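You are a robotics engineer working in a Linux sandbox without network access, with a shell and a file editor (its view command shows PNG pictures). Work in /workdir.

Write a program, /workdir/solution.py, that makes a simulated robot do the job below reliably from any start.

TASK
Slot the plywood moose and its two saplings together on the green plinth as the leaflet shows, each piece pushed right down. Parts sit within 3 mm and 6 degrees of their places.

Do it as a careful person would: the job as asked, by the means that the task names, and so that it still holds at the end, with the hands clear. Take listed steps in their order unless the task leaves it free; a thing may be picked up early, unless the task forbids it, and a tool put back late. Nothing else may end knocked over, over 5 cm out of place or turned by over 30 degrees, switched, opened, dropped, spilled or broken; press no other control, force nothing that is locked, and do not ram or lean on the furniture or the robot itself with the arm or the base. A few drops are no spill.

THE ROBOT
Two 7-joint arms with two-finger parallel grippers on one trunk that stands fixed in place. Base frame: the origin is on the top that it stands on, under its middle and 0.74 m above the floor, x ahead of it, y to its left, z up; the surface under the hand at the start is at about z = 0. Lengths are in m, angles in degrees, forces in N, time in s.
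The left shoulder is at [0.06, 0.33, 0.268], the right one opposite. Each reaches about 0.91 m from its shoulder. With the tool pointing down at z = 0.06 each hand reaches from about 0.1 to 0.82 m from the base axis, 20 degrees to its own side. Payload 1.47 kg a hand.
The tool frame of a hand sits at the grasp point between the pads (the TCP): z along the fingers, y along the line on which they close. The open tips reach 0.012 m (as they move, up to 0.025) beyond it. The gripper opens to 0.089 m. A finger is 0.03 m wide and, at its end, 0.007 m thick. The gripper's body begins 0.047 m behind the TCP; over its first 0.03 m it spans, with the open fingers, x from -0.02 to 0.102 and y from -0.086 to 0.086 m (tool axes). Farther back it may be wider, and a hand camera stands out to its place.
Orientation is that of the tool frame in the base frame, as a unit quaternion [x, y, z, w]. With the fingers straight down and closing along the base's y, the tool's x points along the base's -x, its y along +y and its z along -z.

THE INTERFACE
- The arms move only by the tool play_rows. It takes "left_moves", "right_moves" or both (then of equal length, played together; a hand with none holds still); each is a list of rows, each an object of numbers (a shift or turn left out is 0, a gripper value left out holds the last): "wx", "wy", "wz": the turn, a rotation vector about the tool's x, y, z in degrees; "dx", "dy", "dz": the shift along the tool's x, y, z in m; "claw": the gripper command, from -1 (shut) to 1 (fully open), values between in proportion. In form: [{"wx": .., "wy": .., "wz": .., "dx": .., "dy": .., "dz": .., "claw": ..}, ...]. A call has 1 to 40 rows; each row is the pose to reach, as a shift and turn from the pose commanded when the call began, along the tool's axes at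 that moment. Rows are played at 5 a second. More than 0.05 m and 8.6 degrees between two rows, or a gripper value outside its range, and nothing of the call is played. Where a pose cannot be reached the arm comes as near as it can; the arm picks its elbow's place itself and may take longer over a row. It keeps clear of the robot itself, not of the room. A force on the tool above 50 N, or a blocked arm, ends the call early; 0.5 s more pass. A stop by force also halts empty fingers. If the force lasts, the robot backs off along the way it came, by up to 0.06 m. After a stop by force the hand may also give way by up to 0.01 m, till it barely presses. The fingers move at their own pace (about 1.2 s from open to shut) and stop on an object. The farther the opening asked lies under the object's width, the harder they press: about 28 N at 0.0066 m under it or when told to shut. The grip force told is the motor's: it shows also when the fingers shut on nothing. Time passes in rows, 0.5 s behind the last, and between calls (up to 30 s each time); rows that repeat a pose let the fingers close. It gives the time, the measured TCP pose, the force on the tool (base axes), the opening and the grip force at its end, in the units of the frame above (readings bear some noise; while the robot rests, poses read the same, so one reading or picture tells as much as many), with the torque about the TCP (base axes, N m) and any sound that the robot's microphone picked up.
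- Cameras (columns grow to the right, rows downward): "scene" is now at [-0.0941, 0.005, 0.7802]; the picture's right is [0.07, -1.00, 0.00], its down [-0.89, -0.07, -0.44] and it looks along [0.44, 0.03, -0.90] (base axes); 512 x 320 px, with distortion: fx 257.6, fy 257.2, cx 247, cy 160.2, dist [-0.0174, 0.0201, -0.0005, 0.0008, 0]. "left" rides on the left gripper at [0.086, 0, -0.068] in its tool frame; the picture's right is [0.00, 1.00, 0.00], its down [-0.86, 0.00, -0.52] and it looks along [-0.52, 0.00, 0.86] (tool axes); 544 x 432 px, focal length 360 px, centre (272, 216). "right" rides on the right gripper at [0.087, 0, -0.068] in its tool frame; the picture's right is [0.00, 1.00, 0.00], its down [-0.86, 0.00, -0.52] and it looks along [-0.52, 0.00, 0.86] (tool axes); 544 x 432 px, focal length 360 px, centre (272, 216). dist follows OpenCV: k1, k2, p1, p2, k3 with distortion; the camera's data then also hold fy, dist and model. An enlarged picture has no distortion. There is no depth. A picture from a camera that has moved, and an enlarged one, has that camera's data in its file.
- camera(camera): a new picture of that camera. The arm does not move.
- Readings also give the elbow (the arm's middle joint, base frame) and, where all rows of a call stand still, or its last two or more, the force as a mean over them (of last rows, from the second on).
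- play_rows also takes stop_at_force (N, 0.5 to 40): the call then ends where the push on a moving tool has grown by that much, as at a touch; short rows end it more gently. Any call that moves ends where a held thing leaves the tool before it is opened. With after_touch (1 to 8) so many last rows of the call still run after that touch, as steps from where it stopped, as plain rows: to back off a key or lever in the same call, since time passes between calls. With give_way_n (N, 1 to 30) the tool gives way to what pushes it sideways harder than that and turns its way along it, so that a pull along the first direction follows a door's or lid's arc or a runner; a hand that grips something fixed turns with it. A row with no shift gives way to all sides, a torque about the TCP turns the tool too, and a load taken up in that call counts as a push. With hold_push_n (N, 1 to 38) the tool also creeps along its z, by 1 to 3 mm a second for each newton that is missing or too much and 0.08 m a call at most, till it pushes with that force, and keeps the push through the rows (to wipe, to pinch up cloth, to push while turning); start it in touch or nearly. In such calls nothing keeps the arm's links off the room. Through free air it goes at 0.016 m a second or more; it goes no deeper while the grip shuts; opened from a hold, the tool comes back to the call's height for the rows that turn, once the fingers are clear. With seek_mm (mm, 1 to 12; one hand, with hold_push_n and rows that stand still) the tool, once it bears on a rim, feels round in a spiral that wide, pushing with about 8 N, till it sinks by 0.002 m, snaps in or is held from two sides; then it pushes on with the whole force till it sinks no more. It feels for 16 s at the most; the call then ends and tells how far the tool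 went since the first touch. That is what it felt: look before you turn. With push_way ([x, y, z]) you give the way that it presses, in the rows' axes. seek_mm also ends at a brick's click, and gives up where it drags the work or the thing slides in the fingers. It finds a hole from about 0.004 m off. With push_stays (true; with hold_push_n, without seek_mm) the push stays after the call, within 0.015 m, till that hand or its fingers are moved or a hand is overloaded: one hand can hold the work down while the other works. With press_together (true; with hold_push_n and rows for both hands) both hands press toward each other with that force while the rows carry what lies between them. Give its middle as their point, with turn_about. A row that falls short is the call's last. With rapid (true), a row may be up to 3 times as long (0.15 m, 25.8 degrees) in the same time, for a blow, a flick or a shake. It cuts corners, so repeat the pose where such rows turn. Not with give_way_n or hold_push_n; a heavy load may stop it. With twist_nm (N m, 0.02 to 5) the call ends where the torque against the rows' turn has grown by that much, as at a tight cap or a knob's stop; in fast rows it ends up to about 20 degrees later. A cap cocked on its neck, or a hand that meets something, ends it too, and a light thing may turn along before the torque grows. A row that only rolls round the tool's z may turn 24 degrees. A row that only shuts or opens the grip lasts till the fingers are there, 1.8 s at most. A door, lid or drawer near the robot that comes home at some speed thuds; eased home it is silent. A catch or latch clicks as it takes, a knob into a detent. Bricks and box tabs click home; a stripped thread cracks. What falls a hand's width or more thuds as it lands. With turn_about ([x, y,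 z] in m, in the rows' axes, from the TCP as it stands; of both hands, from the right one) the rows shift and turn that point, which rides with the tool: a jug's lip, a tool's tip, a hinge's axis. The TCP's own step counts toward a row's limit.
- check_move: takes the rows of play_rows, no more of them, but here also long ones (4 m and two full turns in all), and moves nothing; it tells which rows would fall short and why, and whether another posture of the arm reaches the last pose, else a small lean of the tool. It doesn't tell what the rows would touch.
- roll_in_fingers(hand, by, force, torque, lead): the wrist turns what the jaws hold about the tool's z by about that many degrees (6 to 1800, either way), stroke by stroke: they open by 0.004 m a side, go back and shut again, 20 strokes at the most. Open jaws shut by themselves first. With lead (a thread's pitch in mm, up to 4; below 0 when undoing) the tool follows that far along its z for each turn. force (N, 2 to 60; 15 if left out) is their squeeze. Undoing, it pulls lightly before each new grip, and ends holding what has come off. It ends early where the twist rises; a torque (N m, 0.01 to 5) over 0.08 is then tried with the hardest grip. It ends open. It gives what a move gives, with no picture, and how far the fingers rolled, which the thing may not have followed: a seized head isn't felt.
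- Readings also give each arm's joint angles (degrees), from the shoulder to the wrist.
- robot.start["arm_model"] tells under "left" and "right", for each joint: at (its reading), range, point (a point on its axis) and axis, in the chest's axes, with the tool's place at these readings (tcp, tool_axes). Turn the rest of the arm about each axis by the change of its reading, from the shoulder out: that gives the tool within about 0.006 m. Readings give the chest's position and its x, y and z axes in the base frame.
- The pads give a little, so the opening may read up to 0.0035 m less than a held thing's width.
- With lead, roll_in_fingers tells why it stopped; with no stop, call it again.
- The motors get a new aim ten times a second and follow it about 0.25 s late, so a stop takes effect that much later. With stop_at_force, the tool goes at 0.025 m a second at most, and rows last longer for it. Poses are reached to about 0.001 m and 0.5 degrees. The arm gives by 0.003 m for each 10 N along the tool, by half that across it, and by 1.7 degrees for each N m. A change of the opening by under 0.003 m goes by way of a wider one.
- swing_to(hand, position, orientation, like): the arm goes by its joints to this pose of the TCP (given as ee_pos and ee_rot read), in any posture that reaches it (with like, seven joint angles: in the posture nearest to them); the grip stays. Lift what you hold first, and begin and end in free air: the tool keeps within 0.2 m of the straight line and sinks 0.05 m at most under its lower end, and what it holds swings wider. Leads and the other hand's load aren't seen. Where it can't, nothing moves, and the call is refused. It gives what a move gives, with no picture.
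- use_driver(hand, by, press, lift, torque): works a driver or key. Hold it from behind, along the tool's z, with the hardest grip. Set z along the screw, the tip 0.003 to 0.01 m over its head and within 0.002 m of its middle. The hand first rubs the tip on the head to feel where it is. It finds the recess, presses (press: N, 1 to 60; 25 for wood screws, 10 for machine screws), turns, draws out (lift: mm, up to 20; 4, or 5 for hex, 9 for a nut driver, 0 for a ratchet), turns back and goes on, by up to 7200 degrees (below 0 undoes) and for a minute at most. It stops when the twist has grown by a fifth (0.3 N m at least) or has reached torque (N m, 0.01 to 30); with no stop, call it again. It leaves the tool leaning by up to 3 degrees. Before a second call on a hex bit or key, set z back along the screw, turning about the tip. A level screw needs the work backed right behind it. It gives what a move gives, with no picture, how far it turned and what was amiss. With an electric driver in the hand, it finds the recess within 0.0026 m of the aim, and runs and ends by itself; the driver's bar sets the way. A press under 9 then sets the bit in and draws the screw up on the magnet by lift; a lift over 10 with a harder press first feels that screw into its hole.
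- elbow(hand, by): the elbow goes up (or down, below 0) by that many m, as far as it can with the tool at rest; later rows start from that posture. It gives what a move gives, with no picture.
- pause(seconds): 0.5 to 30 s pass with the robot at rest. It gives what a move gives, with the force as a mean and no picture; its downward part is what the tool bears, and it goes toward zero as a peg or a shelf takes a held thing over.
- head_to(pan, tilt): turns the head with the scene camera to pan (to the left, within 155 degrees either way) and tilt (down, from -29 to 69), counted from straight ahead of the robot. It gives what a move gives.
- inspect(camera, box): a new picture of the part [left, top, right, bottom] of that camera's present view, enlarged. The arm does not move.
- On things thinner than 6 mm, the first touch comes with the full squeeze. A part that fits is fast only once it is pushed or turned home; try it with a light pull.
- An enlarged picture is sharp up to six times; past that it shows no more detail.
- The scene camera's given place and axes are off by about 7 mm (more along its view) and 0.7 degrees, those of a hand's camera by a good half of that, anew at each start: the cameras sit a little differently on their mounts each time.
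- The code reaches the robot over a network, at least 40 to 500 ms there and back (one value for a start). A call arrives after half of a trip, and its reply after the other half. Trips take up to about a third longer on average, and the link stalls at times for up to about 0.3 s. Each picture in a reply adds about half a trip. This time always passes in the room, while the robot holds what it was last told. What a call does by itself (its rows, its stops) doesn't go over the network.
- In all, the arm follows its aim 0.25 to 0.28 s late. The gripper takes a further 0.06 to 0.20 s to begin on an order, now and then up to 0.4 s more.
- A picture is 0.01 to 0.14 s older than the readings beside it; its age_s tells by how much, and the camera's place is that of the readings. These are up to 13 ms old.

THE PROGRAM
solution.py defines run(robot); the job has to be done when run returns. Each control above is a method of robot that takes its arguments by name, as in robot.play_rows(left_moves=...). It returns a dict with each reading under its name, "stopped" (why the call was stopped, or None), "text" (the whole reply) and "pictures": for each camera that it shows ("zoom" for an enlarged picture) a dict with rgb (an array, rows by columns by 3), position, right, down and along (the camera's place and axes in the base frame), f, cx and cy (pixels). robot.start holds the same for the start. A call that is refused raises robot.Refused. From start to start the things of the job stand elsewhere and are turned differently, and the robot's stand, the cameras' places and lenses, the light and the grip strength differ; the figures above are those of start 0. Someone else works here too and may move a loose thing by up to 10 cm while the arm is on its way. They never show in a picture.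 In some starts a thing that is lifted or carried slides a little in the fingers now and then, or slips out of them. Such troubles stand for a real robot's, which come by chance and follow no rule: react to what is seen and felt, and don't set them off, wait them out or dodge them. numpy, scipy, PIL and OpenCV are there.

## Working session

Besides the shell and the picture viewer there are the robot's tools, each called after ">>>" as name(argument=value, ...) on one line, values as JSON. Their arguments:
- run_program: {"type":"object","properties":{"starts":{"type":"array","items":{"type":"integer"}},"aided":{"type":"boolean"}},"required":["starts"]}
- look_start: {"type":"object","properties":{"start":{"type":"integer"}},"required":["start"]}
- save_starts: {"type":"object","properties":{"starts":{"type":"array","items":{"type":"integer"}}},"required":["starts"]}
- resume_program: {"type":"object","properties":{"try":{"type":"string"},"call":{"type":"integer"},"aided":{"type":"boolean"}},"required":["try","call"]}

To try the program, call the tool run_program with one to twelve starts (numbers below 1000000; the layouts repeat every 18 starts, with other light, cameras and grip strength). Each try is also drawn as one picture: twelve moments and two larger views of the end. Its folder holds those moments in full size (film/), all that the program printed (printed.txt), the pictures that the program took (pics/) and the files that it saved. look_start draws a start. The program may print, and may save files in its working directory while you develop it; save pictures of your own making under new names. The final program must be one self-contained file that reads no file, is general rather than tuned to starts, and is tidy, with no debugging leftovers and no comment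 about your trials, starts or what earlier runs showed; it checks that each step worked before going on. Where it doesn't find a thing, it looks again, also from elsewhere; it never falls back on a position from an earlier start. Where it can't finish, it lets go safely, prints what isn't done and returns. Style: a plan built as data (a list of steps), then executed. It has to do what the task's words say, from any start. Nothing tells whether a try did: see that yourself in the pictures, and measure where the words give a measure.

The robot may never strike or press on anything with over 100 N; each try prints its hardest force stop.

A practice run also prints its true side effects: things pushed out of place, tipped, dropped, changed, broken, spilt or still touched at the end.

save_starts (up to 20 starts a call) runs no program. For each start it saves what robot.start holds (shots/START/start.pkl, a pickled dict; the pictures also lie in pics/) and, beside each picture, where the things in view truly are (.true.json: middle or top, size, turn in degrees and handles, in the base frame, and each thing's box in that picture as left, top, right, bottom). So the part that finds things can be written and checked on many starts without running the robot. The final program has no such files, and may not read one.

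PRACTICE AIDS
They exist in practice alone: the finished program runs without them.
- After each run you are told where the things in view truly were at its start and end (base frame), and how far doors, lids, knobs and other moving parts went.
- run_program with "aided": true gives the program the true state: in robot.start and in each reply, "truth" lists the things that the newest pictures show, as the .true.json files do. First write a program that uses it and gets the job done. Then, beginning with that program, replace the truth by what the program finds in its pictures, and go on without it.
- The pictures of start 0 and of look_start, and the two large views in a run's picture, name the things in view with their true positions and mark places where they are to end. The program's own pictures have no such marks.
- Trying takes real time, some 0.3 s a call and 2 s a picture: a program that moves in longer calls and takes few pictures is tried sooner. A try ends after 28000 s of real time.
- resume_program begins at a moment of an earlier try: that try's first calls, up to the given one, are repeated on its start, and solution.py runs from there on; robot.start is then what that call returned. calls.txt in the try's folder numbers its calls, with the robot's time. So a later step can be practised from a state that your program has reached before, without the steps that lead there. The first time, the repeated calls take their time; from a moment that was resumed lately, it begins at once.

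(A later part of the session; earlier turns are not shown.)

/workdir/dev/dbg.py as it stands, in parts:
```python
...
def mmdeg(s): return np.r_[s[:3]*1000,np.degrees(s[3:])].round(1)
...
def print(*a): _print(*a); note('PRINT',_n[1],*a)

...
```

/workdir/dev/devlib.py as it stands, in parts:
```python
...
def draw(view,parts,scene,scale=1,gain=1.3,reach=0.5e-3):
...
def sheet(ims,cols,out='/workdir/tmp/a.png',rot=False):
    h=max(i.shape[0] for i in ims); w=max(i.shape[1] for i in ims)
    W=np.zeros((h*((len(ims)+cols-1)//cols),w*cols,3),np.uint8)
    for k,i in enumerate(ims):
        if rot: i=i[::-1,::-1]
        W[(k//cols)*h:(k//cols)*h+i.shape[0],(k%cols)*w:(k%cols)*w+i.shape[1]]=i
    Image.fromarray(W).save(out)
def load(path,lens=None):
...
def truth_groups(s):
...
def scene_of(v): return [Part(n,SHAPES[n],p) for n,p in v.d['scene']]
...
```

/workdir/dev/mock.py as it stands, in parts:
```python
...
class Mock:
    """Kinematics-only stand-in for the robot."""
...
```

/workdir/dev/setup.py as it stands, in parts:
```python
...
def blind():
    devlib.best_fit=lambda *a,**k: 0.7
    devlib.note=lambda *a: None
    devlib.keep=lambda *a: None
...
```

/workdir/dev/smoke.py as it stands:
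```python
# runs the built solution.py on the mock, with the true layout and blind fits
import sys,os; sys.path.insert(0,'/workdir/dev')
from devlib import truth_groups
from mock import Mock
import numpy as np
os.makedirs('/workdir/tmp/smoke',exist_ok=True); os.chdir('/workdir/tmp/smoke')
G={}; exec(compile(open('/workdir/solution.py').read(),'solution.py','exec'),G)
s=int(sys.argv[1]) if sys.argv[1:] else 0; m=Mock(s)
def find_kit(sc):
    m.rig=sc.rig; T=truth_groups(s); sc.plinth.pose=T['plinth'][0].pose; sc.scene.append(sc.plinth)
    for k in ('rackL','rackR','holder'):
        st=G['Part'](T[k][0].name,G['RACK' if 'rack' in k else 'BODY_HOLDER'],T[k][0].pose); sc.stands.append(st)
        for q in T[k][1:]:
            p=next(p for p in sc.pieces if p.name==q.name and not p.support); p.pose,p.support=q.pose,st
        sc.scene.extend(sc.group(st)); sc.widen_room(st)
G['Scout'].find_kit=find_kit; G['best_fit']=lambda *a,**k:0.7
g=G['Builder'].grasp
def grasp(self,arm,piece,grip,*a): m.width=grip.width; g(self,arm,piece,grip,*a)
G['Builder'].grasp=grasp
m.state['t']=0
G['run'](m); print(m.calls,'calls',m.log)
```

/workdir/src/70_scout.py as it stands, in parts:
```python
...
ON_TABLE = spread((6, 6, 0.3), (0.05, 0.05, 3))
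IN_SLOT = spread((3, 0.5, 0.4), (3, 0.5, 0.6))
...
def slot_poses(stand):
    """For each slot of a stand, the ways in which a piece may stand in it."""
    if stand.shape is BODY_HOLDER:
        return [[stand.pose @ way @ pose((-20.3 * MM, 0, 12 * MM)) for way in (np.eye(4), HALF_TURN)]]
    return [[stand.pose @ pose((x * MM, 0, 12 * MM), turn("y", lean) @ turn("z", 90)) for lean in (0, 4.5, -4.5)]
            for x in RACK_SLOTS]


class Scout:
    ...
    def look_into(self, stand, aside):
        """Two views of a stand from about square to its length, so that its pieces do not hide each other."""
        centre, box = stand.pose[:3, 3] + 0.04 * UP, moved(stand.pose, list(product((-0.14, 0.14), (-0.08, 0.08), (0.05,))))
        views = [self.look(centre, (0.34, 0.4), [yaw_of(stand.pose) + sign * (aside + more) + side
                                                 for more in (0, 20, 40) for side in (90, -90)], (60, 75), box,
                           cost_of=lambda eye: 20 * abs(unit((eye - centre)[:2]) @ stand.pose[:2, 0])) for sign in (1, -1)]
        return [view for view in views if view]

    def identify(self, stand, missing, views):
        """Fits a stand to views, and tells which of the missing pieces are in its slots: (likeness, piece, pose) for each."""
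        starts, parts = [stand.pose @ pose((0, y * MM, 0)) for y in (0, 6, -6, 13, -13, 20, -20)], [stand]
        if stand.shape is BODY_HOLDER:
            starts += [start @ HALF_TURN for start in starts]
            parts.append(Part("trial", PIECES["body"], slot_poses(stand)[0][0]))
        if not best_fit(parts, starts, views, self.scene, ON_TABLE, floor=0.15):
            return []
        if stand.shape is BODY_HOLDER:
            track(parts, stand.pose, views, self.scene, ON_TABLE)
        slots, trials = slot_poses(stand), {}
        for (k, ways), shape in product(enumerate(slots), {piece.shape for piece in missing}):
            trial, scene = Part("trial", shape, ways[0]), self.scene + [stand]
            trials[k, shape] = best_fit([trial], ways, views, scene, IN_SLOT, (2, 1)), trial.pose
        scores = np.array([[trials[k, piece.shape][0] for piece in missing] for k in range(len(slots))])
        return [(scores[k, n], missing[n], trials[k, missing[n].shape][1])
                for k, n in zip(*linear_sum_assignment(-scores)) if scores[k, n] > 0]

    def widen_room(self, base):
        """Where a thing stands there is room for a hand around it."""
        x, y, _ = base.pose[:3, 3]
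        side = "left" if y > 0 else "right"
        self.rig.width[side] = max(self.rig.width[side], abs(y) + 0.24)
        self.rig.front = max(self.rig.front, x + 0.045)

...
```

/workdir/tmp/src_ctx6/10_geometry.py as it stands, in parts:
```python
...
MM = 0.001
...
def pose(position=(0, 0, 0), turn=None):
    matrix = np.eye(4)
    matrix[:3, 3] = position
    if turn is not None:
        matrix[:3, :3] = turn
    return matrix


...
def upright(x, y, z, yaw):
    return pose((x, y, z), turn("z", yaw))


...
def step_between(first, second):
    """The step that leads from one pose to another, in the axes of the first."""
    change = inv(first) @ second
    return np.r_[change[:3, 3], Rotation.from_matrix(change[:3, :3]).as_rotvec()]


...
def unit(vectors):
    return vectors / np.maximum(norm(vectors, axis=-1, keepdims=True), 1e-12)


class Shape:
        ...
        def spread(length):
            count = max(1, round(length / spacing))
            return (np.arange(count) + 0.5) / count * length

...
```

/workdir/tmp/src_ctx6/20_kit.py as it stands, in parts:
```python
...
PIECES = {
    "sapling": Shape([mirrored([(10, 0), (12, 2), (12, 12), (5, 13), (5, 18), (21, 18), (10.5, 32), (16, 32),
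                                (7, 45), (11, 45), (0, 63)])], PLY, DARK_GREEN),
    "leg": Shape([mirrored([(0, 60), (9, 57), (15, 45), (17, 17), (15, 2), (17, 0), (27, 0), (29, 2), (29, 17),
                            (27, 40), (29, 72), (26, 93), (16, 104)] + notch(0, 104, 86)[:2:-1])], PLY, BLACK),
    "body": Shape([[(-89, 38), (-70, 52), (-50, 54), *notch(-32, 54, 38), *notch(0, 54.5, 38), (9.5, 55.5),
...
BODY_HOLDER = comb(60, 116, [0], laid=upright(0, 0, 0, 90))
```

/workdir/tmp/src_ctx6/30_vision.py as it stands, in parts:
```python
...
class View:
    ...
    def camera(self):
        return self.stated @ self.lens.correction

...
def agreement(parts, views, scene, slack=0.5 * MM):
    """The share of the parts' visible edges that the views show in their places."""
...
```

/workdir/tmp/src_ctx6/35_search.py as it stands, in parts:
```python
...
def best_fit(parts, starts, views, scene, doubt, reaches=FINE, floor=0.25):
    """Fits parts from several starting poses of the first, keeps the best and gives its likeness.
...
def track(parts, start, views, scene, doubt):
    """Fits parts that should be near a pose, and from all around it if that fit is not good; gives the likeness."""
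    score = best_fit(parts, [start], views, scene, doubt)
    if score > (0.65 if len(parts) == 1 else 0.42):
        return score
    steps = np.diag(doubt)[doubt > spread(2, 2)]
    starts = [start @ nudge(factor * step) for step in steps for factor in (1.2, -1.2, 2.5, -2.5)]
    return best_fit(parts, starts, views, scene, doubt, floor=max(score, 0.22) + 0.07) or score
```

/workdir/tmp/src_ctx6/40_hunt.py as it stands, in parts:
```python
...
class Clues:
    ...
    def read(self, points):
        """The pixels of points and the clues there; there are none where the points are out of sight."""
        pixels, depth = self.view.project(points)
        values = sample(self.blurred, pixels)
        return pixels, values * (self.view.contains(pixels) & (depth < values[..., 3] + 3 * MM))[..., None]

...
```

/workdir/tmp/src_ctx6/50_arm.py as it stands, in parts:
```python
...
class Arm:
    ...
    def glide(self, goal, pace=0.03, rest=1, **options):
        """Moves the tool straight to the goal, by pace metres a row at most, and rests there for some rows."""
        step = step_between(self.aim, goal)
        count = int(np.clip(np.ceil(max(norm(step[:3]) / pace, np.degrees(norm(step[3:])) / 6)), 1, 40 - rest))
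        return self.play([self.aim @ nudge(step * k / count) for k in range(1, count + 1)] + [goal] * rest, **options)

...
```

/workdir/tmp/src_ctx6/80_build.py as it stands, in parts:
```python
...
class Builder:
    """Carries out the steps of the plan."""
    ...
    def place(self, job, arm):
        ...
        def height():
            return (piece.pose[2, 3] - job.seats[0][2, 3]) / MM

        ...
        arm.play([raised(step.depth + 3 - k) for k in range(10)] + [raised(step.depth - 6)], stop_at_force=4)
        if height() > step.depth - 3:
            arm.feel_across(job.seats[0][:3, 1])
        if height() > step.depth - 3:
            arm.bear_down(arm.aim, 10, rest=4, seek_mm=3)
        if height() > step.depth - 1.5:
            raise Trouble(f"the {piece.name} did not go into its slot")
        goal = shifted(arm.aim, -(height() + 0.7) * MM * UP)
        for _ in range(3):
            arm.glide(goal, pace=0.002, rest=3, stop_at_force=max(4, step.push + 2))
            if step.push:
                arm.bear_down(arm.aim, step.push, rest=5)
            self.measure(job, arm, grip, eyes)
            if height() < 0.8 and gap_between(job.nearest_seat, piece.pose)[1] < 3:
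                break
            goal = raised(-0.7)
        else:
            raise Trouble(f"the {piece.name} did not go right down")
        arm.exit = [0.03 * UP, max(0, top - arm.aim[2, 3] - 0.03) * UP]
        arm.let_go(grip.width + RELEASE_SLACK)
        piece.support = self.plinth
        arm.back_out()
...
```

```bash
cd /workdir; cat > tmp/t7.py <<'P'
import sys; sys.path.insert(0,'/workdir/dev')
from setup import *
ims=[]
for run,s,ns in (('017_start5',5,(13,14)),('020_start5074',16,(17,18))):
    vs=[load(f'/workdir/runs/{run}/v{n:03d}.pkl') for n in ns]
    for v in vs: v.lens.cast=v.d['cast']
    G=truth_groups(s)['holder']; T=G[0].pose.copy(); sc=scene_of(vs[0])
    for dy,dyaw,dx in product((0,2,-2),(0,1,-1),(0,)):
        r=best_fit(G,[T@upright(dx*MM,dy*MM,0,dyaw)],vs,sc,ON_TABLE,floor=0.01)
        print(run,dy,dyaw,round(r,2),mmdeg(step_between(T,G[0].pose)),round(agreement(G,vs,sc),2),round(best_fit([G[1]],[G[1].pose],vs,sc+[G[0]],IN_SLOT,(2,1)),2),mmdeg(step_between(slot_poses(G[0])[0][0],G[1].pose)))
        G[1].pose=slot_poses(G[0])[0][0]
P
python3 tmp/t7.py
```

```text
017_start5 0 0 0.64 [-0.91  0.49 -0.19 -0.07  0.01  0.49] 0.89 0.66 [-0.02 -0.18  0.12 -0.24  0.05 -0.03]
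017_start5 0 1 0.64 [-0.91  0.49 -0.19 -0.07  0.01  0.49] 0.89 0.66 [-0.02 -0.18  0.12 -0.24  0.05 -0.03]
017_start5 0 -1 0.64 [-0.91  0.49 -0.19 -0.07  0.01  0.49] 0.89 0.66 [-0.02 -0.18  0.12 -0.24  0.05 -0.03]
017_start5 2 0 0.64 [-0.91  0.49 -0.19 -0.07  0.01  0.49] 0.89 0.66 [-0.02 -0.18  0.12 -0.24  0.05 -0.03]
017_start5 2 1 0.64 [-0.91  0.49 -0.19 -0.07  0.01  0.49] 0.89 0.66 [-0.02 -0.18  0.12 -0.24  0.05 -0.03]
017_start5 2 -1 0.64 [-0.92  0.49 -0.19 -0.07  0.01  0.49] 0.89 0.66 [-0.02 -0.18  0.12 -0.24  0.05 -0.03]
017_start5 -2 0 0.64 [-0.91  0.49 -0.2  -0.07  0.01  0.49] 0.89 0.66 [-0.03 -0.17  0.13 -0.24  0.05 -0.03]
017_start5 -2 1 0.64 [-0.91  0.49 -0.19 -0.07  0.01  0.49] 0.89 0.66 [-0.02 -0.17  0.12 -0.24  0.05 -0.03]
017_start5 -2 -1 0.16 [-0.74 -1.74  0.11  0.   -0.   -1.07] 0.32 0.0 [ 0. -0.  0.  0.  0.  0.]
020_start5074 0 0 0.66 [ 1.06 -0.29 -0.07 -0.03 -0.05  0.45] 0.76 0.67 [ 0.02 -0.07 -0.03 -0.1  -0.06 -0.  ]
020_start5074 0 1 0.66 [ 1.06 -0.29 -0.07 -0.03 -0.05  0.45] 0.76 0.67 [ 0.02 -0.07 -0.03 -0.1  -0.06 -0.  ]
020_start5074 0 -1 0.66 [ 1.06 -0.29 -0.07 -0.03 -0.05  0.45] 0.76 0.67 [ 0.02 -0.07 -0.03 -0.1  -0.06 -0.01]
020_start5074 2 0 0.66 [ 1.06 -0.29 -0.07 -0.03 -0.05  0.45] 0.76 0.67 [ 0.02 -0.07 -0.03 -0.1  -0.06 -0.  ]
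020_start5074 2 1 0.66 [ 1.05 -0.28 -0.07 -0.03 -0.05  0.45] 0.76 0.67 [ 0.02 -0.07 -0.03 -0.1  -0.06 -0.01]
020_start5074 2 -1 0.66 [ 1.05 -0.28 -0.07 -0.03 -0.05  0.45] 0.76 0.67 [ 0.03 -0.07 -0.03 -0.1  -0.06 -0.01]
020_start5074 -2 0 0.66 [ 1.06 -0.29 -0.07 -0.03 -0.05  0.45] 0.76 0.67 [ 0.02 -0.07 -0.03 -0.1  -0.06 -0.  ]
020_start5074 -2 1 0.66 [ 1.06 -0.29 -0.07 -0.03 -0.05  0.45] 0.76 0.67 [ 0.02 -0.07 -0.03 -0.1  -0.06 -0.  ]
020_start5074 -2 -1 0.66 [ 1.05 -0.29 -0.07 -0.03 -0.05  0.45] 0.76 0.67 [ 0.03 -0.07 -0.03 -0.1  -0.06 -0.01]
```

```bash
cd /workdir; sed -i 's/for factor in (1.2, -1.2, 2.5, -2.5)\]/for factor in (0.5, -0.5, 1.2, -1.2, 2.5, -2.5)]/' src/35_search.py
python3 - <<'P'
p='/workdir/src/70_scout.py'; s=open(p).read()
s=s.replace("""        if stand.shape is BODY_HOLDER:
            track(parts, stand.pose, views, self.scene, ON_TABLE)
""","""        track(parts, stand.pose, views, self.scene, ON_TABLE)
""")
open(p,'w').write(s)
P
export OMP_NUM_THREADS=1; (python3 dev/evholder.py holder 0 > tmp/h0.txt 2>&1 & python3 dev/evholder.py holder 1 > tmp/h1.txt 2>&1; wait); cat tmp/h0.txt tmp/h1.txt
```

```text
017_start1 13, 14 [[0.76]] [0.6] 3s
017_start4 15, 16 [[0.8]] [1.5] 3s
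018_start6 13, 14 [[0.67]] [0.8] 3s
018_start8 13, 14 [[0.65]] [0.7] 3s
019_start10 11, 12 [[0.61]] [0.9] 3s
019_start17 13, 14 [[0.76]] [0.4] 3s
020_start1006 13, 14 [[0.63]] [0.3] 3s
020_start1006 15, 16 [[0.62]] [0.4] 4s
020_start3040 13, 14 [[0.64]] [0.3] 3s
020_start5074 15, 16 [[], [0.77]] [0.8] 6s
020_start5074 17, 18 [[0.67]] [1.] 7s
023_start7200 13, 14 [[0.72]] [0.4] 4s
023_start7200 15, 16 [[0.7]] [0.7] 3s
023_start7402 15, 16 [[0.8]] [0.4] 3s
023_start7604 13, 14 [[0.68]] [0.4] 3s
023_start7604 15, 16 [[0.73]] [0.5] 3s
023_start7604 17, 18 [[0.66]] [0.4] 3s
017_start2 13, 14 [[0.72]] [0.2] 4s
017_start2 15, 16 [[0.73]] [0.2] 3s
017_start5 13, 14 [[0.66]] [1.2] 7s
017_start5 15, 16 [[0.68]] [1.3] 6s
018_start7 13, 14 [[0.8]] [1.1] 3s
018_start9 15, 16 [[0.76]] [1.2] 3s
019_start15 13, 14 [[], [0.73]] [0.4] 6s
019_start3 13, 14 [[0.64]] [0.4] 3s
019_start3 15, 16 [[0.69]] [0.5] 3s
019_start3 17, 18 [[0.63]] [0.5] 3s
019_start3 19, 20 [[0.73]] [0.8] 4s
020_start2023 13, 14 [[]] [] 0s
020_start2023 15, 16 [[0.78]] [1.] 4s
020_start4057 13, 14 [[], [0.8]] [0.7] 6s
020_start4057 15, 16 [[0.77]] [1.1] 4s
020_start6091 13, 14 [[], [0.77]] [0.5] 6s
020_start6091 15, 16 [[0.77]] [0.4] 3s
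023_start7301 13, 14 [[0.71]] [0.4] 3s
023_start7301 15, 16 [[0.67]] [0.4] 3s
023_start7503 13, 14 [[], [0.72]] [1.] 6s
023_start7705 13, 14 [[0.7]] [0.9] 3s
```

```bash
cd /workdir; export OMP_NUM_THREADS=1; (timeout 550 python3 dev/evholder.py rack 0 > tmp/h0.txt 2>&1 & timeout 550 python3 dev/evholder.py rack 1 > tmp/h1.txt 2>&1; wait); cat tmp/h0.txt tmp/h1.txt
```

```text
017_start1 11, 12 [[0.76, 0.59, 0.62, 0.69, 0.67]] [0.6 0.4 0.5 0.5 1. ] 7s
017_start1 15, 16 [[0.55, 0.52, 0.75, 0.76, 0.61]] [0.8 0.6 0.9 0.5 0.5] 9s
017_start4 11, 12 [[0.66, 0.41, 0.58, 0.76, 0.66]] [1.6 1.5 1.4 1.8 2.7] 6s
017_start4 13, 14 [[0.52, 0.5, 0.66, 0.62, 0.63]] [1.3 1.3 1.8 1.5 1.2] 7s
018_start6 11, 12 [[0.72, 0.5, 0.58, 0.78, 0.65]] [0.8 0.9 0.8 1.  1.6] 7s
018_start6 15, 16 [[0.57, 0.49, 0.74, 0.79, 0.65]] [0.9 0.6 1.  1.  0.8] 7s
018_start8 11, 12 [[0.66, 0.37, 0.61, 0.82, 0.69]] [0.7 1.2 0.7 0.4 0.7] 6s
018_start8 15, 16 [[0.41, 0.49, 0.71, 0.54, 0.63]] [0.6 2.3 0.6 1.  1.1] 7s
019_start10 13, 14 [[0.53, 0.53, 0.79, 0.71, 0.65]] [0.3 1.8 0.6 0.9 0.8] 6s
019_start10 16, 17 [[0.58, 0.4, 0.66, 0.67, 0.63]] [0.8 1.3 0.7 1.2 1.6] 7s
019_start17 11, 12 [[0.67, 0.39, 0.64, 0.66, 0.67]] [0.9 0.8 0.9 1.1 1. ] 6s
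019_start17 15, 16 [[0.57, 0.53, 0.73, 0.75, 0.67]] [0.2 0.3 0.4 0.4 0.3] 7s
020_start1006 11, 12 [[0.63, 0.51, 0.53, 0.8, 0.65]] [0.5 0.3 0.6 0.5 0.6] 6s
020_start1006 17, 18 [[0.58, 0.49, 0.66, 0.85, 0.66]] [0.7 1.1 0.8 1.  0.3] 7s
020_start3040 11, 12 [[0.64, 0.5, 0.55, 0.83, 0.64]] [1.  1.2 0.9 0.9 1.2] 6s
020_start3040 15, 16 [[0.57, 0.54, 0.76, 0.81, 0.7]] [0.4 0.6 0.5 0.2 0.4] 7s
020_start5074 11, 12 [[0.7, 0.48, 0.59, 0.76, 0.66]] [1.8 1.7 1.8 1.9 2. ] 6s
020_start5074 13, 14 [[0.55, 0.48, 0.83, 0.76, 0.7]] [0.4 0.7 0.4 1.  0.7] 7s
023_start7200 11, 12 [[0.62, 0.45, 0.63, 0.66, 0.71]] [1.2 1.  1.  1.4 1.7] 6s
023_start7200 17, 18 [[0.41, 0.43, 0.7, 0.57, 0.56]] [0.9 0.5 1.3 0.6 0.7] 7s
023_start7402 11, 12 [[0.7, 0.49, 0.58, 0.78, 0.61]] [1.5 1.2 1.7 1.5 1.5] 6s
023_start7402 13, 14 [[0.5, 0.56, 0.7, 0.55, 0.63]] [1.  1.  1.2 1.3 1.1] 7s
023_start7604 11, 12 [[0.66, 0.43, 0.62, 0.73, 0.64]] [1.  1.  1.3 1.2 1.7] 6s
023_start7604 19, 20 [[0.44, 0.43, 0.7, 0.56, 0.58]] [1.5 1.6 1.5 1.3 1.5] 7s
017_start2 11, 12 [[0.65, 0.42, 0.64, 0.77, 0.67]] [1.  1.  0.7 0.8 0.9] 7s
017_start2 19 [[0.72, 0.58, 0.66, 0.81, 0.65]] [0.3 0.3 0.4 0.2 0.3] 4s
017_start5 11, 12 [[0.6, 0.45, 0.64, 0.62, 0.63]] [1.3 1.1 1.3 1.2 1.2] 7s
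017_start5 17, 18 [[0.58, 0.48, 0.8, 0.64, 0.58]] [2.2 1.8 2.  2.1 1.8] 7s
018_start7 11, 12 [[0.65, 0.39, 0.58, 0.61, 0.66]] [0.5 0.4 0.6 0.5 1. ] 6s
018_start7 17 [[0.69, 0.66, 0.81, 0.77, 0.66]] [0.6 1.4 0.8 1.1 1.1] 5s
018_start9 13, 14 [[0.64, 0.41, 0.54, 0.73, 0.67]] [0.8 0.8 0.7 1.5 2.3] 6s
018_start9 17, 18 [[0.47, 0.49, 0.68, 0.62, 0.59]] [2.1 1.1 1.9 0.6 1.1] 7s
019_start15 11, 12 [[0.7, 0.43, 0.62, 0.7, 0.7]] [0.6 1.7 1.3 0.4 1.2] 6s
019_start15 15, 16 [[0.48, 0.55, 0.69, 0.67, 0.66]] [0.8 0.9 0.9 0.8 0.8] 7s
019_start3 11, 12 [[0.67, 0.49, 0.6, 0.74, 0.68]] [0.3 0.7 0.8 0.5 0.2] 6s
019_start3 21, 22 [[0.55, 0.52, 0.72, 0.78, 0.59]] [0.7 0.8 0.8 0.5 0.5] 7s
020_start2023 11, 12 [[0.65, 0.49, 0.48, 0.55, 0.53]] [1.4 1.9 1.9 1.6 1.8] 6s
020_start2023 19 [[0.68, 0.65, 0.75, 0.77, 0.61]] [0.8 0.8 1.1 0.7 1. ] 4s
020_start4057 11, 12 [[0.72, 0.49, 0.5, 0.56, 0.59]] [1.1 1.4 1.2 1.4 1.4] 6s
020_start4057 19 [[0.67, 0.7, 0.77, 0.76, 0.63]] [0.9 0.6 1.3 0.6 1. ] 4s
020_start6091 11, 12 [[0.64, 0.45, 0.54, 0.59, 0.63]] [1.  1.  1.  0.8 1.5] 6s
020_start6091 19 [[0.72, 0.64, 0.84, 0.78, 0.59]] [0.2 0.7 0.3 0.4 0.5] 4s
023_start7301 11, 12 [[0.66, 0.38, 0.62, 0.75, 0.64]] [1.  0.5 1.  1.3 2. ] 6s
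023_start7503 11, 12 [[0.56, 0.35, 0.57, 0.78, 0.56]] [0.6 0.9 0.5 1.6 1.3] 6s
023_start7503 15, 16 [[0.5, 0.53, 0.67, 0.81, 0.56]] [1.1 1.4 1.1 1.2 1.1] 7s
023_start7705 11, 12 [[0.68, 0.42, 0.64, 0.68, 0.7]] [0.7 0.6 0.5 0.7 0.9] 6s
023_start7705 15, 16 [[0.45, 0.44, 0.72, 0.65, 0.54]] [0.4 0.6 0.5 0.3 0.1] 7s
```

```bash
cd /workdir; cat > tmp/t6.py <<'P'
import sys; sys.path.insert(0,'/workdir/dev')
from setup import *
import devlib
blind()
for s in range(int(sys.argv[1]),18,2):
    m=Mock(s); b=Builder(m); m.rig=b.rig; G=truth_groups(s); b.plinth.pose=G['plinth'][0].pose; b.scene.append(b.plinth); out=[]
    t=time.time()
    for k in ('rackR','holder','rackL'):
        st=G[k][0]; vs=b.scout.look_into(st,15)
        out.append(k+f'({st.pose[0,3]:.2f},{st.pose[1,3]:.2f}) '+str([(int(np.degrees(np.arcsin(unit((v.camera[:3,3]-st.pose[:3,3])[:2])@st.pose[:2,0]))),round(v.camera[2,3],2).item()) for v in vs]))
        b.scene.extend(G[k]); b.scout.widen_room(st)
    print(s,out,m.swings,f'{time.time()-t:.0f}s')
P
export OMP_NUM_THREADS=1; (python3 tmp/t6.py 0 > tmp/h0.txt 2>&1 & python3 tmp/t6.py 1 > tmp/h1.txt 2>&1; wait); cat tmp/h0.txt tmp/h1.txt
```

```text
0 ['rackR(0.34,-0.23) [(-15, 0.33), (14, 0.33)]', 'holder(0.39,0.06) [(14, 0.33), (-15, 0.33)]', 'rackL(0.26,0.29) [(-14, 0.33), (14, 0.33)]'] 6 0s
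2 ['rackR(0.33,-0.12) [(-15, 0.33), (15, 0.33)]', 'holder(0.38,0.24) [(15, 0.33), (14, 0.33)]', 'rackL(0.25,0.47) [(55, 0.43), (14, 0.39)]'] 8 1s
4 ['rackR(0.33,-0.39) [(14, 0.33), (-15, 0.43)]', 'holder(0.35,-0.11) [(14, 0.33), (-15, 0.39)]', 'rackL(0.30,0.12) [(-14, 0.33), (15, 0.33)]'] 6 0s
6 ['rackR(0.25,-0.17) [(-14, 0.33), (14, 0.33)]', 'holder(0.43,0.09) [(14, 0.33), (14, 0.37)]', 'rackL(0.23,0.33) [(-15, 0.33), (15, 0.33)]'] 6 0s
8 ['rackR(0.27,-0.29) [(-15, 0.39), (15, 0.33)]', 'holder(0.42,0.09) [(14, 0.33), (15, 0.37)]', 'rackL(0.33,0.26) [(-15, 0.33), (14, 0.33)]'] 6 0s
10 ['rackR(0.29,-0.31) [(-14, 0.33), (14, 0.33)]', 'holder(0.43,0.01) [(14, 0.33), (-14, 0.33)]', 'rackL(0.40,0.26) [(-15, 0.33), (14, 0.33)]'] 6 0s
12 ['rackR(0.27,-0.21) [(-14, 0.37), (-15, 0.33)]', 'holder(0.42,0.11) [(14, 0.33), (14, 0.37)]', 'rackL(0.30,0.34) [(-15, 0.37), (15, 0.33)]'] 6 0s
14 ['rackR(0.40,-0.25) [(-14, 0.33), (-15, 0.33)]', 'holder(0.42,0.11) [(14, 0.33), (15, 0.33)]', 'rackL(0.34,0.34) [(-14, 0.33), (14, 0.33)]'] 6 0s
16 ['rackR(0.36,-0.33) [(-15, 0.33), (-14, 0.33)]', 'holder(0.42,-0.03) [(14, 0.33), (-15, 0.33)]', 'rackL(0.32,0.20) [(-14, 0.33), (15, 0.33)]'] 7 0s
1 ['rackR(0.39,-0.18) [(-14, 0.37), (-15, 0.33)]', 'holder(0.41,0.19) [(-15, 0.33), (14, 0.33)]', 'rackL(0.22,0.35) [(-14, 0.33), (14, 0.33)]'] 6 0s
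3 ['rackR(0.31,-0.29) [(-15, 0.33), (14, 0.33)]', 'holder(0.42,-0.08) [(-14, 0.37), (14, 0.37)]', 'rackL(0.21,0.26) [(-15, 0.33), (14, 0.33)]'] 7 0s
5 ['rackR(0.27,-0.32) [(-15, 0.33), (14, 0.33)]', 'holder(0.42,0.00) [(14, 0.33), (-15, 0.33)]', 'rackL(0.22,0.29) [(-14, 0.39), (14, 0.33)]'] 7 0s
7 ['rackR(0.38,0.01) [(14, 0.33), (-15, 0.33)]', 'holder(0.40,0.29) [(-15, 0.37), (-14, 0.33)]', 'rackL(0.20,0.54) [(15, 0.33)]'] 7 1s
9 ['rackR(0.36,-0.37) [(15, 0.33), (15, 0.37)]', 'holder(0.45,-0.01) [(14, 0.33), (-14, 0.37)]', 'rackL(0.32,0.11) [(-15, 0.39), (14, 0.39)]'] 9 1s
11 ['rackR(0.18,-0.08) [(-14, 0.33), (15, 0.33)]', 'holder(0.40,0.13) [(-14, 0.37), (14, 0.37)]', 'rackL(0.26,0.48) [(35, 0.39), (54, 0.33)]'] 7 0s
13 ['rackR(0.32,-0.34) [(-14, 0.33), (-15, 0.33)]', 'holder(0.44,-0.06) [(14, 0.33), (-14, 0.33)]', 'rackL(0.22,0.22) [(-15, 0.39), (14, 0.33)]'] 6 0s
15 ['rackR(0.32,-0.33) [(14, 0.33), (14, 0.33)]', 'holder(0.37,-0.01) [(14, 0.33), (-15, 0.39)]', 'rackL(0.28,0.23) [(-15, 0.33), (15, 0.33)]'] 6 0s
17 ['rackR(0.38,-0.31) [(14, 0.33), (15, 0.33)]', 'holder(0.40,-0.01) [(14, 0.33), (-15, 0.33)]', 'rackL(0.28,0.24) [(-15, 0.39), (14, 0.33)]'] 6 0s
```

```bash
cd /workdir; grep -l 'right down' runs/0[12]*/log.txt; for r in $(grep -l 'right down' runs/023*/log.txt); do echo == $r; grep -v ' swing ' $r | grep -B22 -A22 -m1 'right down' | grep -v '^  \[.*fit' | cut -c1-150; done
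```

```text
runs/023_start7200/log.txt
runs/023_start7402/log.txt
runs/023_start7604/log.txt
== runs/023_start7200/log.txt
  measured 2 slide [-0.1 -0.2  0.7  0.2  0.1  0. ] seat [  0.7   0.1 112.4   0.2   0.1   0.3] F [ 0.4 -0.1  0.1]
  measured 2 slide [ 0.4 -0.2  1.1  0.2 -0.   0.1] seat [ 0.9  0.2 55.  -0.2 -0.1 -0. ] F [0.3 0.2 0.1]
     ['stop_at_force']  [ 0.7 -0.6 44.2 -0.2 -0.1 -0. ] [0.2 0.2 0. ]
     ['stop_at_force']  [ 0.8 -1.3  1.2 -0.3 -0.3 -0. ] [-0.1 -0.1  3.5]
     ['hold_push_n', 'push_way']  [ 1.  -1.2  1.1 -0.3 -0.3 -0. ] [-0.7 -0.4  5.3]
  measured 2 slide [ 0.4 -0.4  1.7  0.2  0.2  0. ] seat [ 0.7 -0.4  1.3 -0.2 -0.1  0. ] F [-0.7 -0.4  5.3]
     ['stop_at_force']  [ 0.9 -0.1  1.2  0.1  0.   0. ] [0.1 0.1 8.1]
     ['hold_push_n', 'push_way']  [0.6 0.4 1.3 0.2 0.1 0. ] [0.3 0.2 5.2]
  measured 2 slide [ 0.5 -0.5  1.7  0.2  0.1  0. ] seat [ 0.8 -0.1  1.6  0.2 -0.1 -0. ] F [0.3 0.2 5.2]
     ['stop_at_force']  [ 0.3 -1.5  1.5 -0.1 -0.1  0.1] [-0.7  0.1  9. ]
     ['hold_push_n', 'push_way']  [-0.1 -0.9  1.6  0.1 -0.1  0.1] [1.  0.2 4.8]
  measured 2 slide [ 0.4 -0.6  1.8  0.3  0.1  0. ] seat [ 0.2 -0.5  1.7  0.2 -0.   0.3] F [1.  0.2 4.8]
PRINT 238 belly rib: the belly rib did not go right down
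PLACE belly rib [240] t=391
  measured 2 slide [ 0.2  0.1 -1.   0.  -0.  -0. ] seat [  0.5  -1.1 111.4  -0.4  -0.   -0.2] F [ 0.  -0.2  0.3]
  measured 2 slide [ 0.2 -0.1 -0.6 -0.  -0.   0. ] seat [ 0.3  0.5 55.5  0.1 -0.2 -0. ] F [-0.9  0.3 -1. ]
     ['stop_at_force']  [ 1.  -0.6 43.9  0.1 -0.2 -0. ] [-0.9  0.6  0. ]
     ['stop_at_force']  [ 1.  -0.8  1.6 -0.  -0.2 -0. ] [-1.3  0.7  4.8]
     ['hold_push_n', 'push_way']  [ 1.3 -0.4  1.6 -0.1 -0.1 -0. ] [-1.5  0.1  4.3]
  measured 2 slide [ 0.3  0.  -0.5  0.  -0.2 -0.1] seat [ 0.7 -0.1  1.2  0.  -0.3 -0.1] F [-1.5  0.1  4.3]
     ['stop_at_force']  [ 0.6 -1.7  0.8 -0.1 -0.2 -0.2] [-0.4  0.7 10.1]
     ['hold_push_n', 'push_way']  [ 0.  -0.2  1.1 -0.  -0.  -0.2] [-0.5 -0.6  4.7]
  measured 2 slide [ 0.1  0.2 -0.9 -0.  -0.1  0. ] seat [ 0.1 -0.2  0.8 -0.1  0.1 -0. ] F [-0.5 -0.6  4.7]
  CHECK belly rib [0.6 0.3 0.8 0.4 0.  0.8]
FETCH belly rib [263] t=419
== runs/023_start7402/log.txt
  measured 2 slide [-0.8 -0.1  1.1 -0.   0.1  0.1] seat [ -0.9   0.3 112.9   0.2   0.1   0.1] F [-0.5  0.1  0.3]
  measured 2 slide [-0.6 -0.2  1.6  0.   0.   0. ] seat [-0.   0.2 56.   0.3 -0.   0.1] F [-0.1  0.3  0.3]
     ['stop_at_force']  [-0.1  0.2 45.2  0.3 -0.   0.1] [-0.3 -1.  -0.3]
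     ['stop_at_force']  [ 0.1 -0.7  1.2  0.2  0.1  0.1] [0.6 0.6 3.9]
     ['hold_push_n', 'push_way']  [ 0.2 -1.   1.2 -0.   0.2  0.1] [ 1.1 -0.9  3.8]
  measured 2 slide [-0.7  0.1  1.8  0.  -0.   0. ] seat [-0.1 -0.2  0.9 -0.1  0.1 -0.1] F [ 1.1 -0.9  3.8]
     ['stop_at_force']  [-0.6 -0.5  0.7 -0.3  0.  -0.1] [-0.3 -1.   8.2]
     ['hold_push_n', 'push_way']  [-0.7  0.   0.8 -0.3  0.  -0.1] [0.2 0.  5.4]
  measured 2 slide [-0.8  0.2  1.5  0.   0.2 -0. ] seat [-0.3 -0.5  1.  -0.3  0.3  0.1] F [0.2 0.  5.4]
     ['stop_at_force']  [-0.3 -1.2  0.9 -0.3  0.3  0.2] [-1.2 -0.1 10. ]
     ['hold_push_n', 'push_way']  [ 0.2 -0.   1.1  0.2 -0.   0.2] [0.3 0.7 4.2]
  measured 2 slide [-0.8  0.1  1.6  0.1  0.1 -0. ] seat [ 0.1 -0.1  1.1  0.2 -0.1  0.2] F [0.3 0.7 4.2]
PRINT 261 belly rib: the belly rib did not go right down
PLACE belly rib [263] t=483
  measured 2 slide [ 0.1  0.1 -0.9  0.  -0.   0. ] seat [ -0.3  -0.5 111.1  -0.    0.1   0.2] F [ 0.7 -0.1 -0.4]
  measured 2 slide [ 0.3  0.1 -0.7  0.  -0.2  0. ] seat [-0.2  0.3 54.9  0.1 -0.1  0.1] F [-0.1 -0.1 -0.2]
     ['stop_at_force']  [ 0.4  0.  45.1  0.1 -0.1  0.1] [-0.7 -0.3 -0.2]
     ['stop_at_force']  [-0.1 -0.2  0.4  0.1 -0.1  0.1] [0.8 0.2 2.1]
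     ['hold_push_n', 'push_way']  [-0.2 -0.7  0.3 -0.1 -0.1  0.1] [-0.4  0.4  6.4]
  measured 2 slide [ 0.1  0.1 -0.3  0.  -0.   0. ] seat [-0.3 -0.6  0.8 -0.2  0.1  0.1] F [-0.4  0.4  6.4]
     ['stop_at_force']  [-0.2 -1.4  1.  -0.3  0.3  0.2] [0.1 0.4 8.2]
     ['hold_push_n', 'push_way']  [ 0.2 -0.4  0.9 -0.2  0.2  0.1] [0.3 0.1 5.1]
  measured 2 slide [ 0.1  0.1 -0.4  0.  -0.2  0. ] seat [-0.1 -0.4  0.5 -0.1  0.  -0.1] F [0.3 0.1 5.1]
  CHECK belly rib [ 0.2 -0.3  0.6  0.1 -0.  -0. ]
FETCH shoulder rib [286] t=516
== runs/023_start7604/log.txt
  measured 2 slide [ 0.3  0.1 -0.3  0.1 -0.5 -0. ] seat [  0.3  -1.1 117.7   0.1  -0.5   0.1] F [ 0.  -0.2 -0.4]
  measured 2 slide [ 0.3  0.3 -0.5  0.2 -0.4 -0.1] seat [ 0.  -0.4 71.6 -0.   0.1  0. ] F [-0.4 -1.  -0.4]
     ['stop_at_force']  [ 0.5 -0.1 62.3 -0.   0.1  0. ] [ 0.2 -0.2 -0.6]
     ['stop_at_force']  [-0.1  0.3  0.1  0.1  0.1  0. ] [-0.6  0.3  3.8]
     ['hold_push_n', 'push_way']  [-0.2  1.5 -0.   0.1  0.1  0. ] [-0.7  0.2  6.1]
  measured 2 slide [ 0.6  0.5  0.4  0.3 -0.7  0.2] seat [-0.1  0.5  1.3  0.2 -0.2 -0. ] F [-0.7  0.2  6.1]
     ['stop_at_force']  [-0.2  1.   1.2  0.4  0.  -0. ] [-1.   1.7  8.3]
     ['hold_push_n', 'push_way']  [-0.   0.3  1.3  0.3 -0.1 -0. ] [-1.2  0.3  5.4]
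  measured 2 slide [ 0.6  0.3  0.6  0.2 -0.7  0.2] seat [-0.2  0.6  1.1  0.2 -0.1  0.1] F [-1.2  0.3  5.4]
     ['stop_at_force']  [-0.4  0.2  1.1 -0.3  0.   0.1] [-1.7 -0.3  7. ]
     ['hold_push_n', 'push_way']  [-0.4  0.   1.1 -0.2  0.1  0. ] [-1.1 -0.5  5.3]
  measured 2 slide [ 0.7  0.4  0.6  0.3 -0.7  0.2] seat [-0.3  0.4  0.9 -0.1  0.   0.1] F [-1.1 -0.5  5.3]
PRINT 293 shoulder rib: the shoulder rib did not go right down
PLACE shoulder rib [295] t=558
  measured 2 slide [-0.3  0.  -1.2  0.   0.3 -0.1] seat [  0.3   0.3 116.8  -0.2   0.3   0.2] F [-0.2  0.5  0.1]
  measured 2 slide [-0.3  0.1 -1.   0.   0.3 -0.1] seat [-0.5  0.1 72.2  0.1 -0.   0. ] F [-0.9  0.4 -1.1]
     ['stop_at_force']  [ 0.1  0.4 61.8  0.1 -0.   0. ] [0.2 0.9 0.6]
     ['stop_at_force']  [-0.1  0.4  0.4  0.1 -0.   0. ] [0.1 0.1 1.8]
     ['hold_push_n', 'push_way']  [-0.1  0.8  0.3  0.1  0.1  0. ] [0.3 0.1 4.7]
  measured 2 slide [-0.1  0.6 -0.4  0.3  0.1  0.1] seat [-0.   0.8  0.8  0.4 -0.2  0.2] F [0.3 0.1 4.7]
  CHECK shoulder rib [ 0.6  0.3  0.4 -0.  -0.6  0.1]
FETCH scarf [314] t=588
  [318] ELBOW right [-10. -55.  20. 149.  17.  85.   4.] [ -7. -50.  29. 168.  26.  61.   4.]
```

```bash
cd /workdir; for r in 7200 7402 7604; do grep -v ' swing ' runs/023_start$r/log.txt | grep -B4 -m1 'right down' | grep fit | cut -c1-100; done; cat > tmp/t8.py <<'P'
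import sys,re; sys.path.insert(0,'/workdir/dev')
from setup import *
ims=[]
for r in (7200,7402,7604):
    run=f'/workdir/runs/023_start{r}'; txt=open(run+'/log.txt').read().split('right down')[0]
    name,pair=re.findall(r'fit ([a-z ]+) 1 v \[([\d, ]+)\]',txt)[-1]
    vs=[load(f'{run}/v{int(n):03d}.pkl') for n in pair.split(',')]
    for v in vs: v.lens.cast=v.d['cast']
    sc=scene_of(vs[0]); pl=sc[0]; on=[p for p in sc if p.name in PIECES and p.pose[2,3]>0.05 or p.name in PIECES and norm(p.pose[:2,3]-pl.pose[:2,3])<0.07]
    for sub in (vs,vs[:1],vs[1:]):
        out=[]
        for p in [pl]+on:
            o=p.pose; s=best_fit([p],[o],sub,sc,spread(2,1),(2,1,0.5,0.3),0.05); out.append(f'{p.name} {s:.2f} z={p.pose[2,3]*1000:.1f}'); p.pose=o
        print(r,len(sub),sub[0].d['arm'],out)
    for v in vs: ims.append(cv2.resize(draw(v,[pl]+on,sc),(816,648)))
sheet(ims[:4],2)
P
python3 tmp/t8.py
```

```text
  [238] fit plinth 6 v [79, 80] 0.51 [ 0.5 -0.4  0.   0.  -0.  -0.2]
  [238] fit belly rib 1 v [79, 80] 0.67 [-0.1 -0.1  0.1  0.   0.  -0. ]
  [261] fit plinth 7 v [87, 88] 0.63 [ 0.   0.1  0.2 -0.  -0.  -0. ]
  [261] fit belly rib 1 v [87, 88] 0.76 [-0.  -0.   0.1  0.  -0.  -0. ]
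  [293] fit plinth 8 v [101, 102] 0.51 [-0.5  0.1  0.3  0.   0.1 -0.1]
  [293] fit shoulder rib 1 v [101, 102] 0.62 [ 0.1  0.  -0.   0.  -0.1 -0. ]
7200 2 left ['plinth 0.67 z=2.4', 'sapling 0.00 z=10.4', 'sapling 0.00 z=10.4', 'body 0.66 z=80.8', 'leg 0.00 z=10.4', 'leg 0.67 z=11.5', 'belly rib 0.65 z=86.2']
7200 1 left ['plinth 0.85 z=0.0', 'sapling 0.00 z=10.4', 'sapling 0.00 z=10.4', 'body 0.73 z=79.2', 'leg 0.00 z=10.4', 'leg 0.79 z=9.8', 'belly rib 0.71 z=85.8']
7200 1 right ['plinth 1.00 z=1.3', 'sapling 0.00 z=10.4', 'sapling 0.00 z=10.4', 'body 0.88 z=81.2', 'leg 0.00 z=10.4', 'leg 0.73 z=10.5', 'belly rib 0.75 z=85.6']
7402 2 right ['plinth 0.74 z=1.2', 'sapling 0.00 z=9.9', 'sapling 0.88 z=10.5', 'leg 0.88 z=10.4', 'leg 0.84 z=10.2', 'belly rib 0.72 z=84.2', 'belly rib 0.74 z=85.1', 'body 0.72 z=79.9']
7402 1 right ['plinth 0.89 z=0.0', 'sapling 0.00 z=9.9', 'sapling 0.00 z=9.9', 'leg 1.00 z=10.6', 'leg 0.91 z=10.4', 'belly rib 1.00 z=84.1', 'belly rib 0.90 z=84.3', 'body 0.91 z=79.7']
7402 1 left ['plinth 0.96 z=0.8', 'sapling 0.00 z=9.9', 'sapling 0.88 z=10.5', 'leg 0.84 z=9.8', 'leg 0.91 z=10.0', 'belly rib 0.61 z=84.9', 'belly rib 0.78 z=84.7', 'body 0.82 z=79.4']
7604 2 left ['plinth 0.77 z=0.1', 'sapling 0.86 z=10.6', 'sapling 0.00 z=9.9', 'body 0.80 z=79.9', 'leg 0.69 z=10.7', 'leg 0.31 z=8.9', 'belly rib 0.94 z=83.6', 'belly rib 0.95 z=83.9', 'shoulder rib 0.64 z=79.0']
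7604 1 left ['plinth 0.78 z=0.2', 'sapling 0.00 z=9.8', 'sapling 0.00 z=9.9', 'body 0.83 z=80.4', 'leg 0.77 z=8.6', 'leg 1.00 z=9.9', 'belly rib 1.00 z=84.1', 'belly rib 1.00 z=84.2', 'shoulder rib 1.00 z=77.9']
7604 1 right ['plinth 0.80 z=0.3', 'sapling 0.94 z=10.6', 'sapling 0.00 z=9.9', 'body 0.89 z=80.3', 'leg 0.91 z=10.3', 'leg 0.36 z=10.2', 'belly rib 1.00 z=84.4', 'belly rib 1.00 z=84.5', 'shoulder rib 0.63 z=78.8']
```

View /workdir/tmp/a.png

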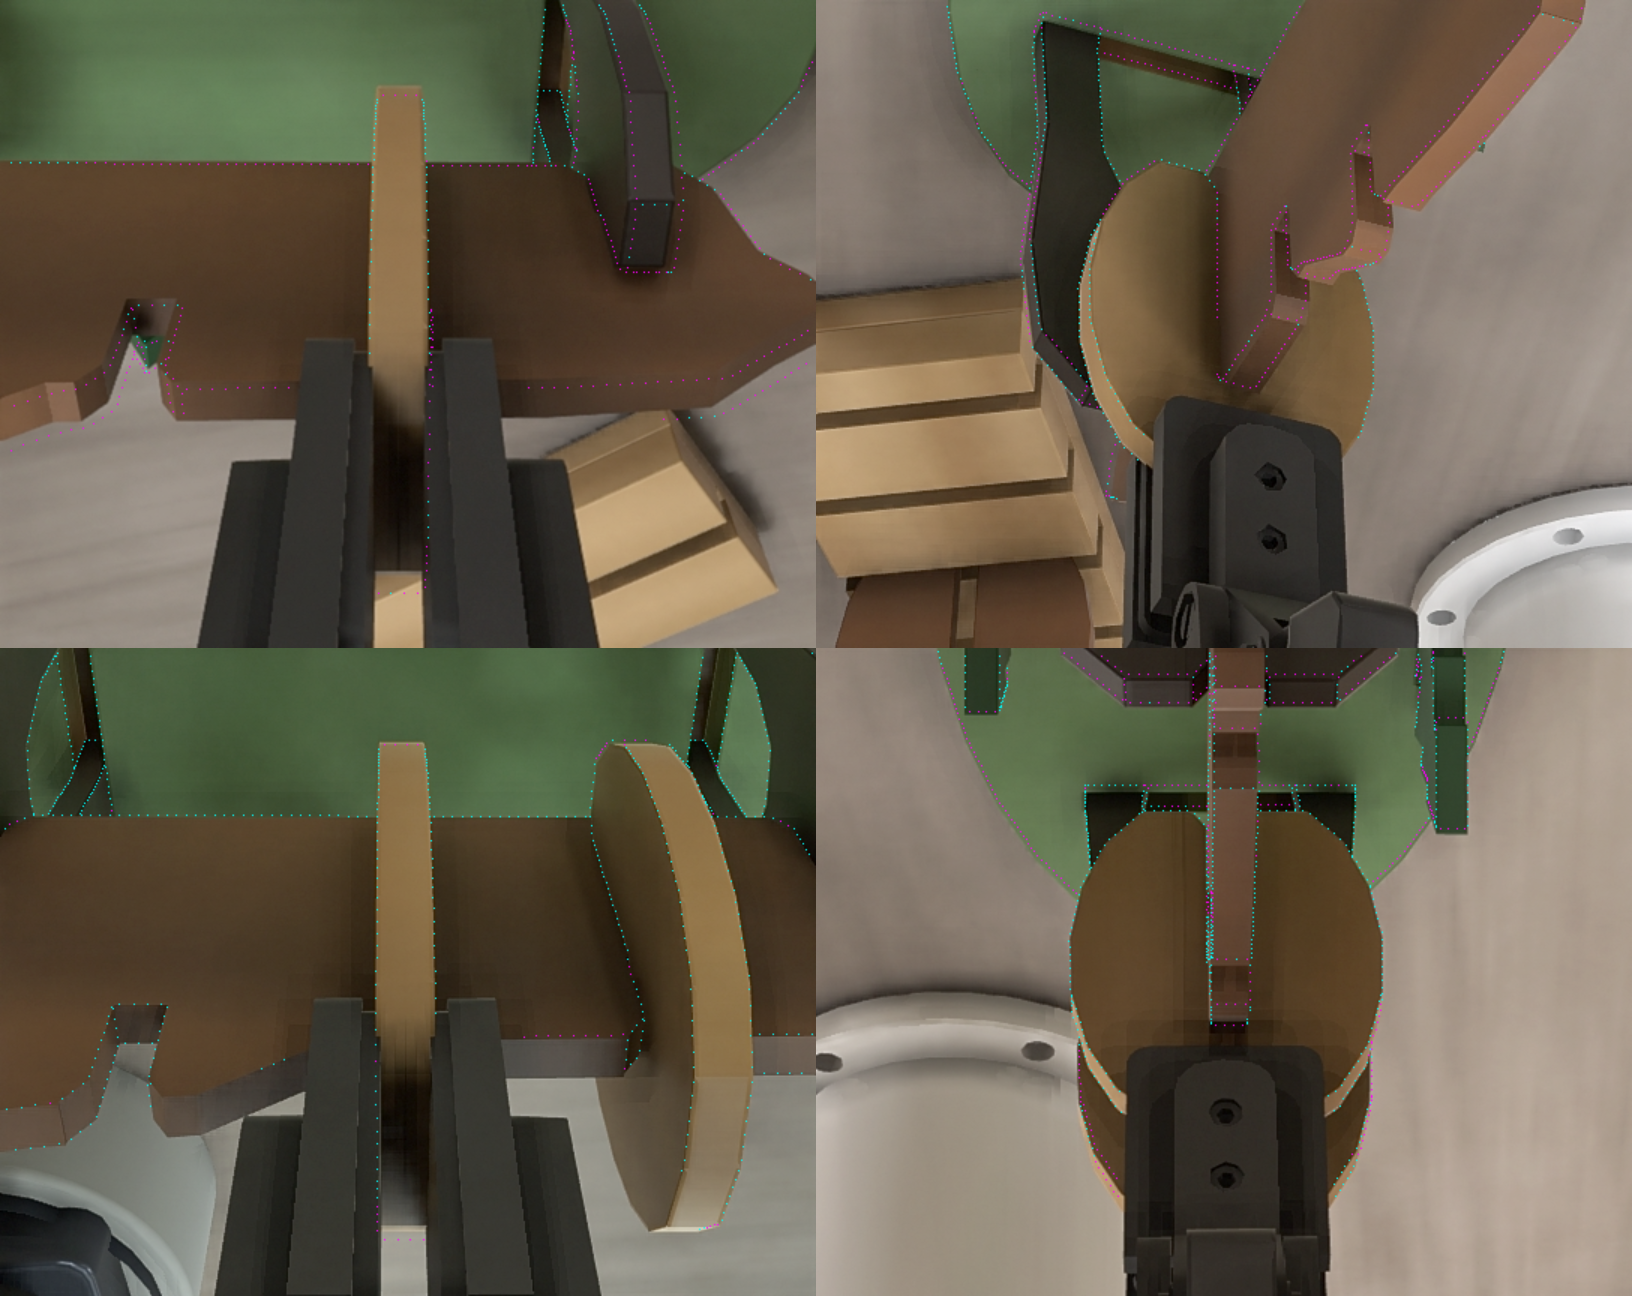

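```bash
cd /workdir; python3 - <<'P'
p='src/80_build.py'; s=open(p).read()
s=s.replace("""        for _ in range(3):
            arm.glide(goal, pace=0.002""","""        for tolerance in (0.8, 1.4, 2):
            arm.glide(goal, pace=0.002""")
s=s.replace("if height() < 0.8 and gap_between","if height() < tolerance and gap_between")
open(p,'w').write(s)
P
dev/mk.sh dev/dbg.py; python3 dev/smoke.py 11; python3 -c "print([n%18 for n in (8111,8210,8305)])"
```

```text
All pieces are in place.
331 calls []
[11, 2, 7]
```

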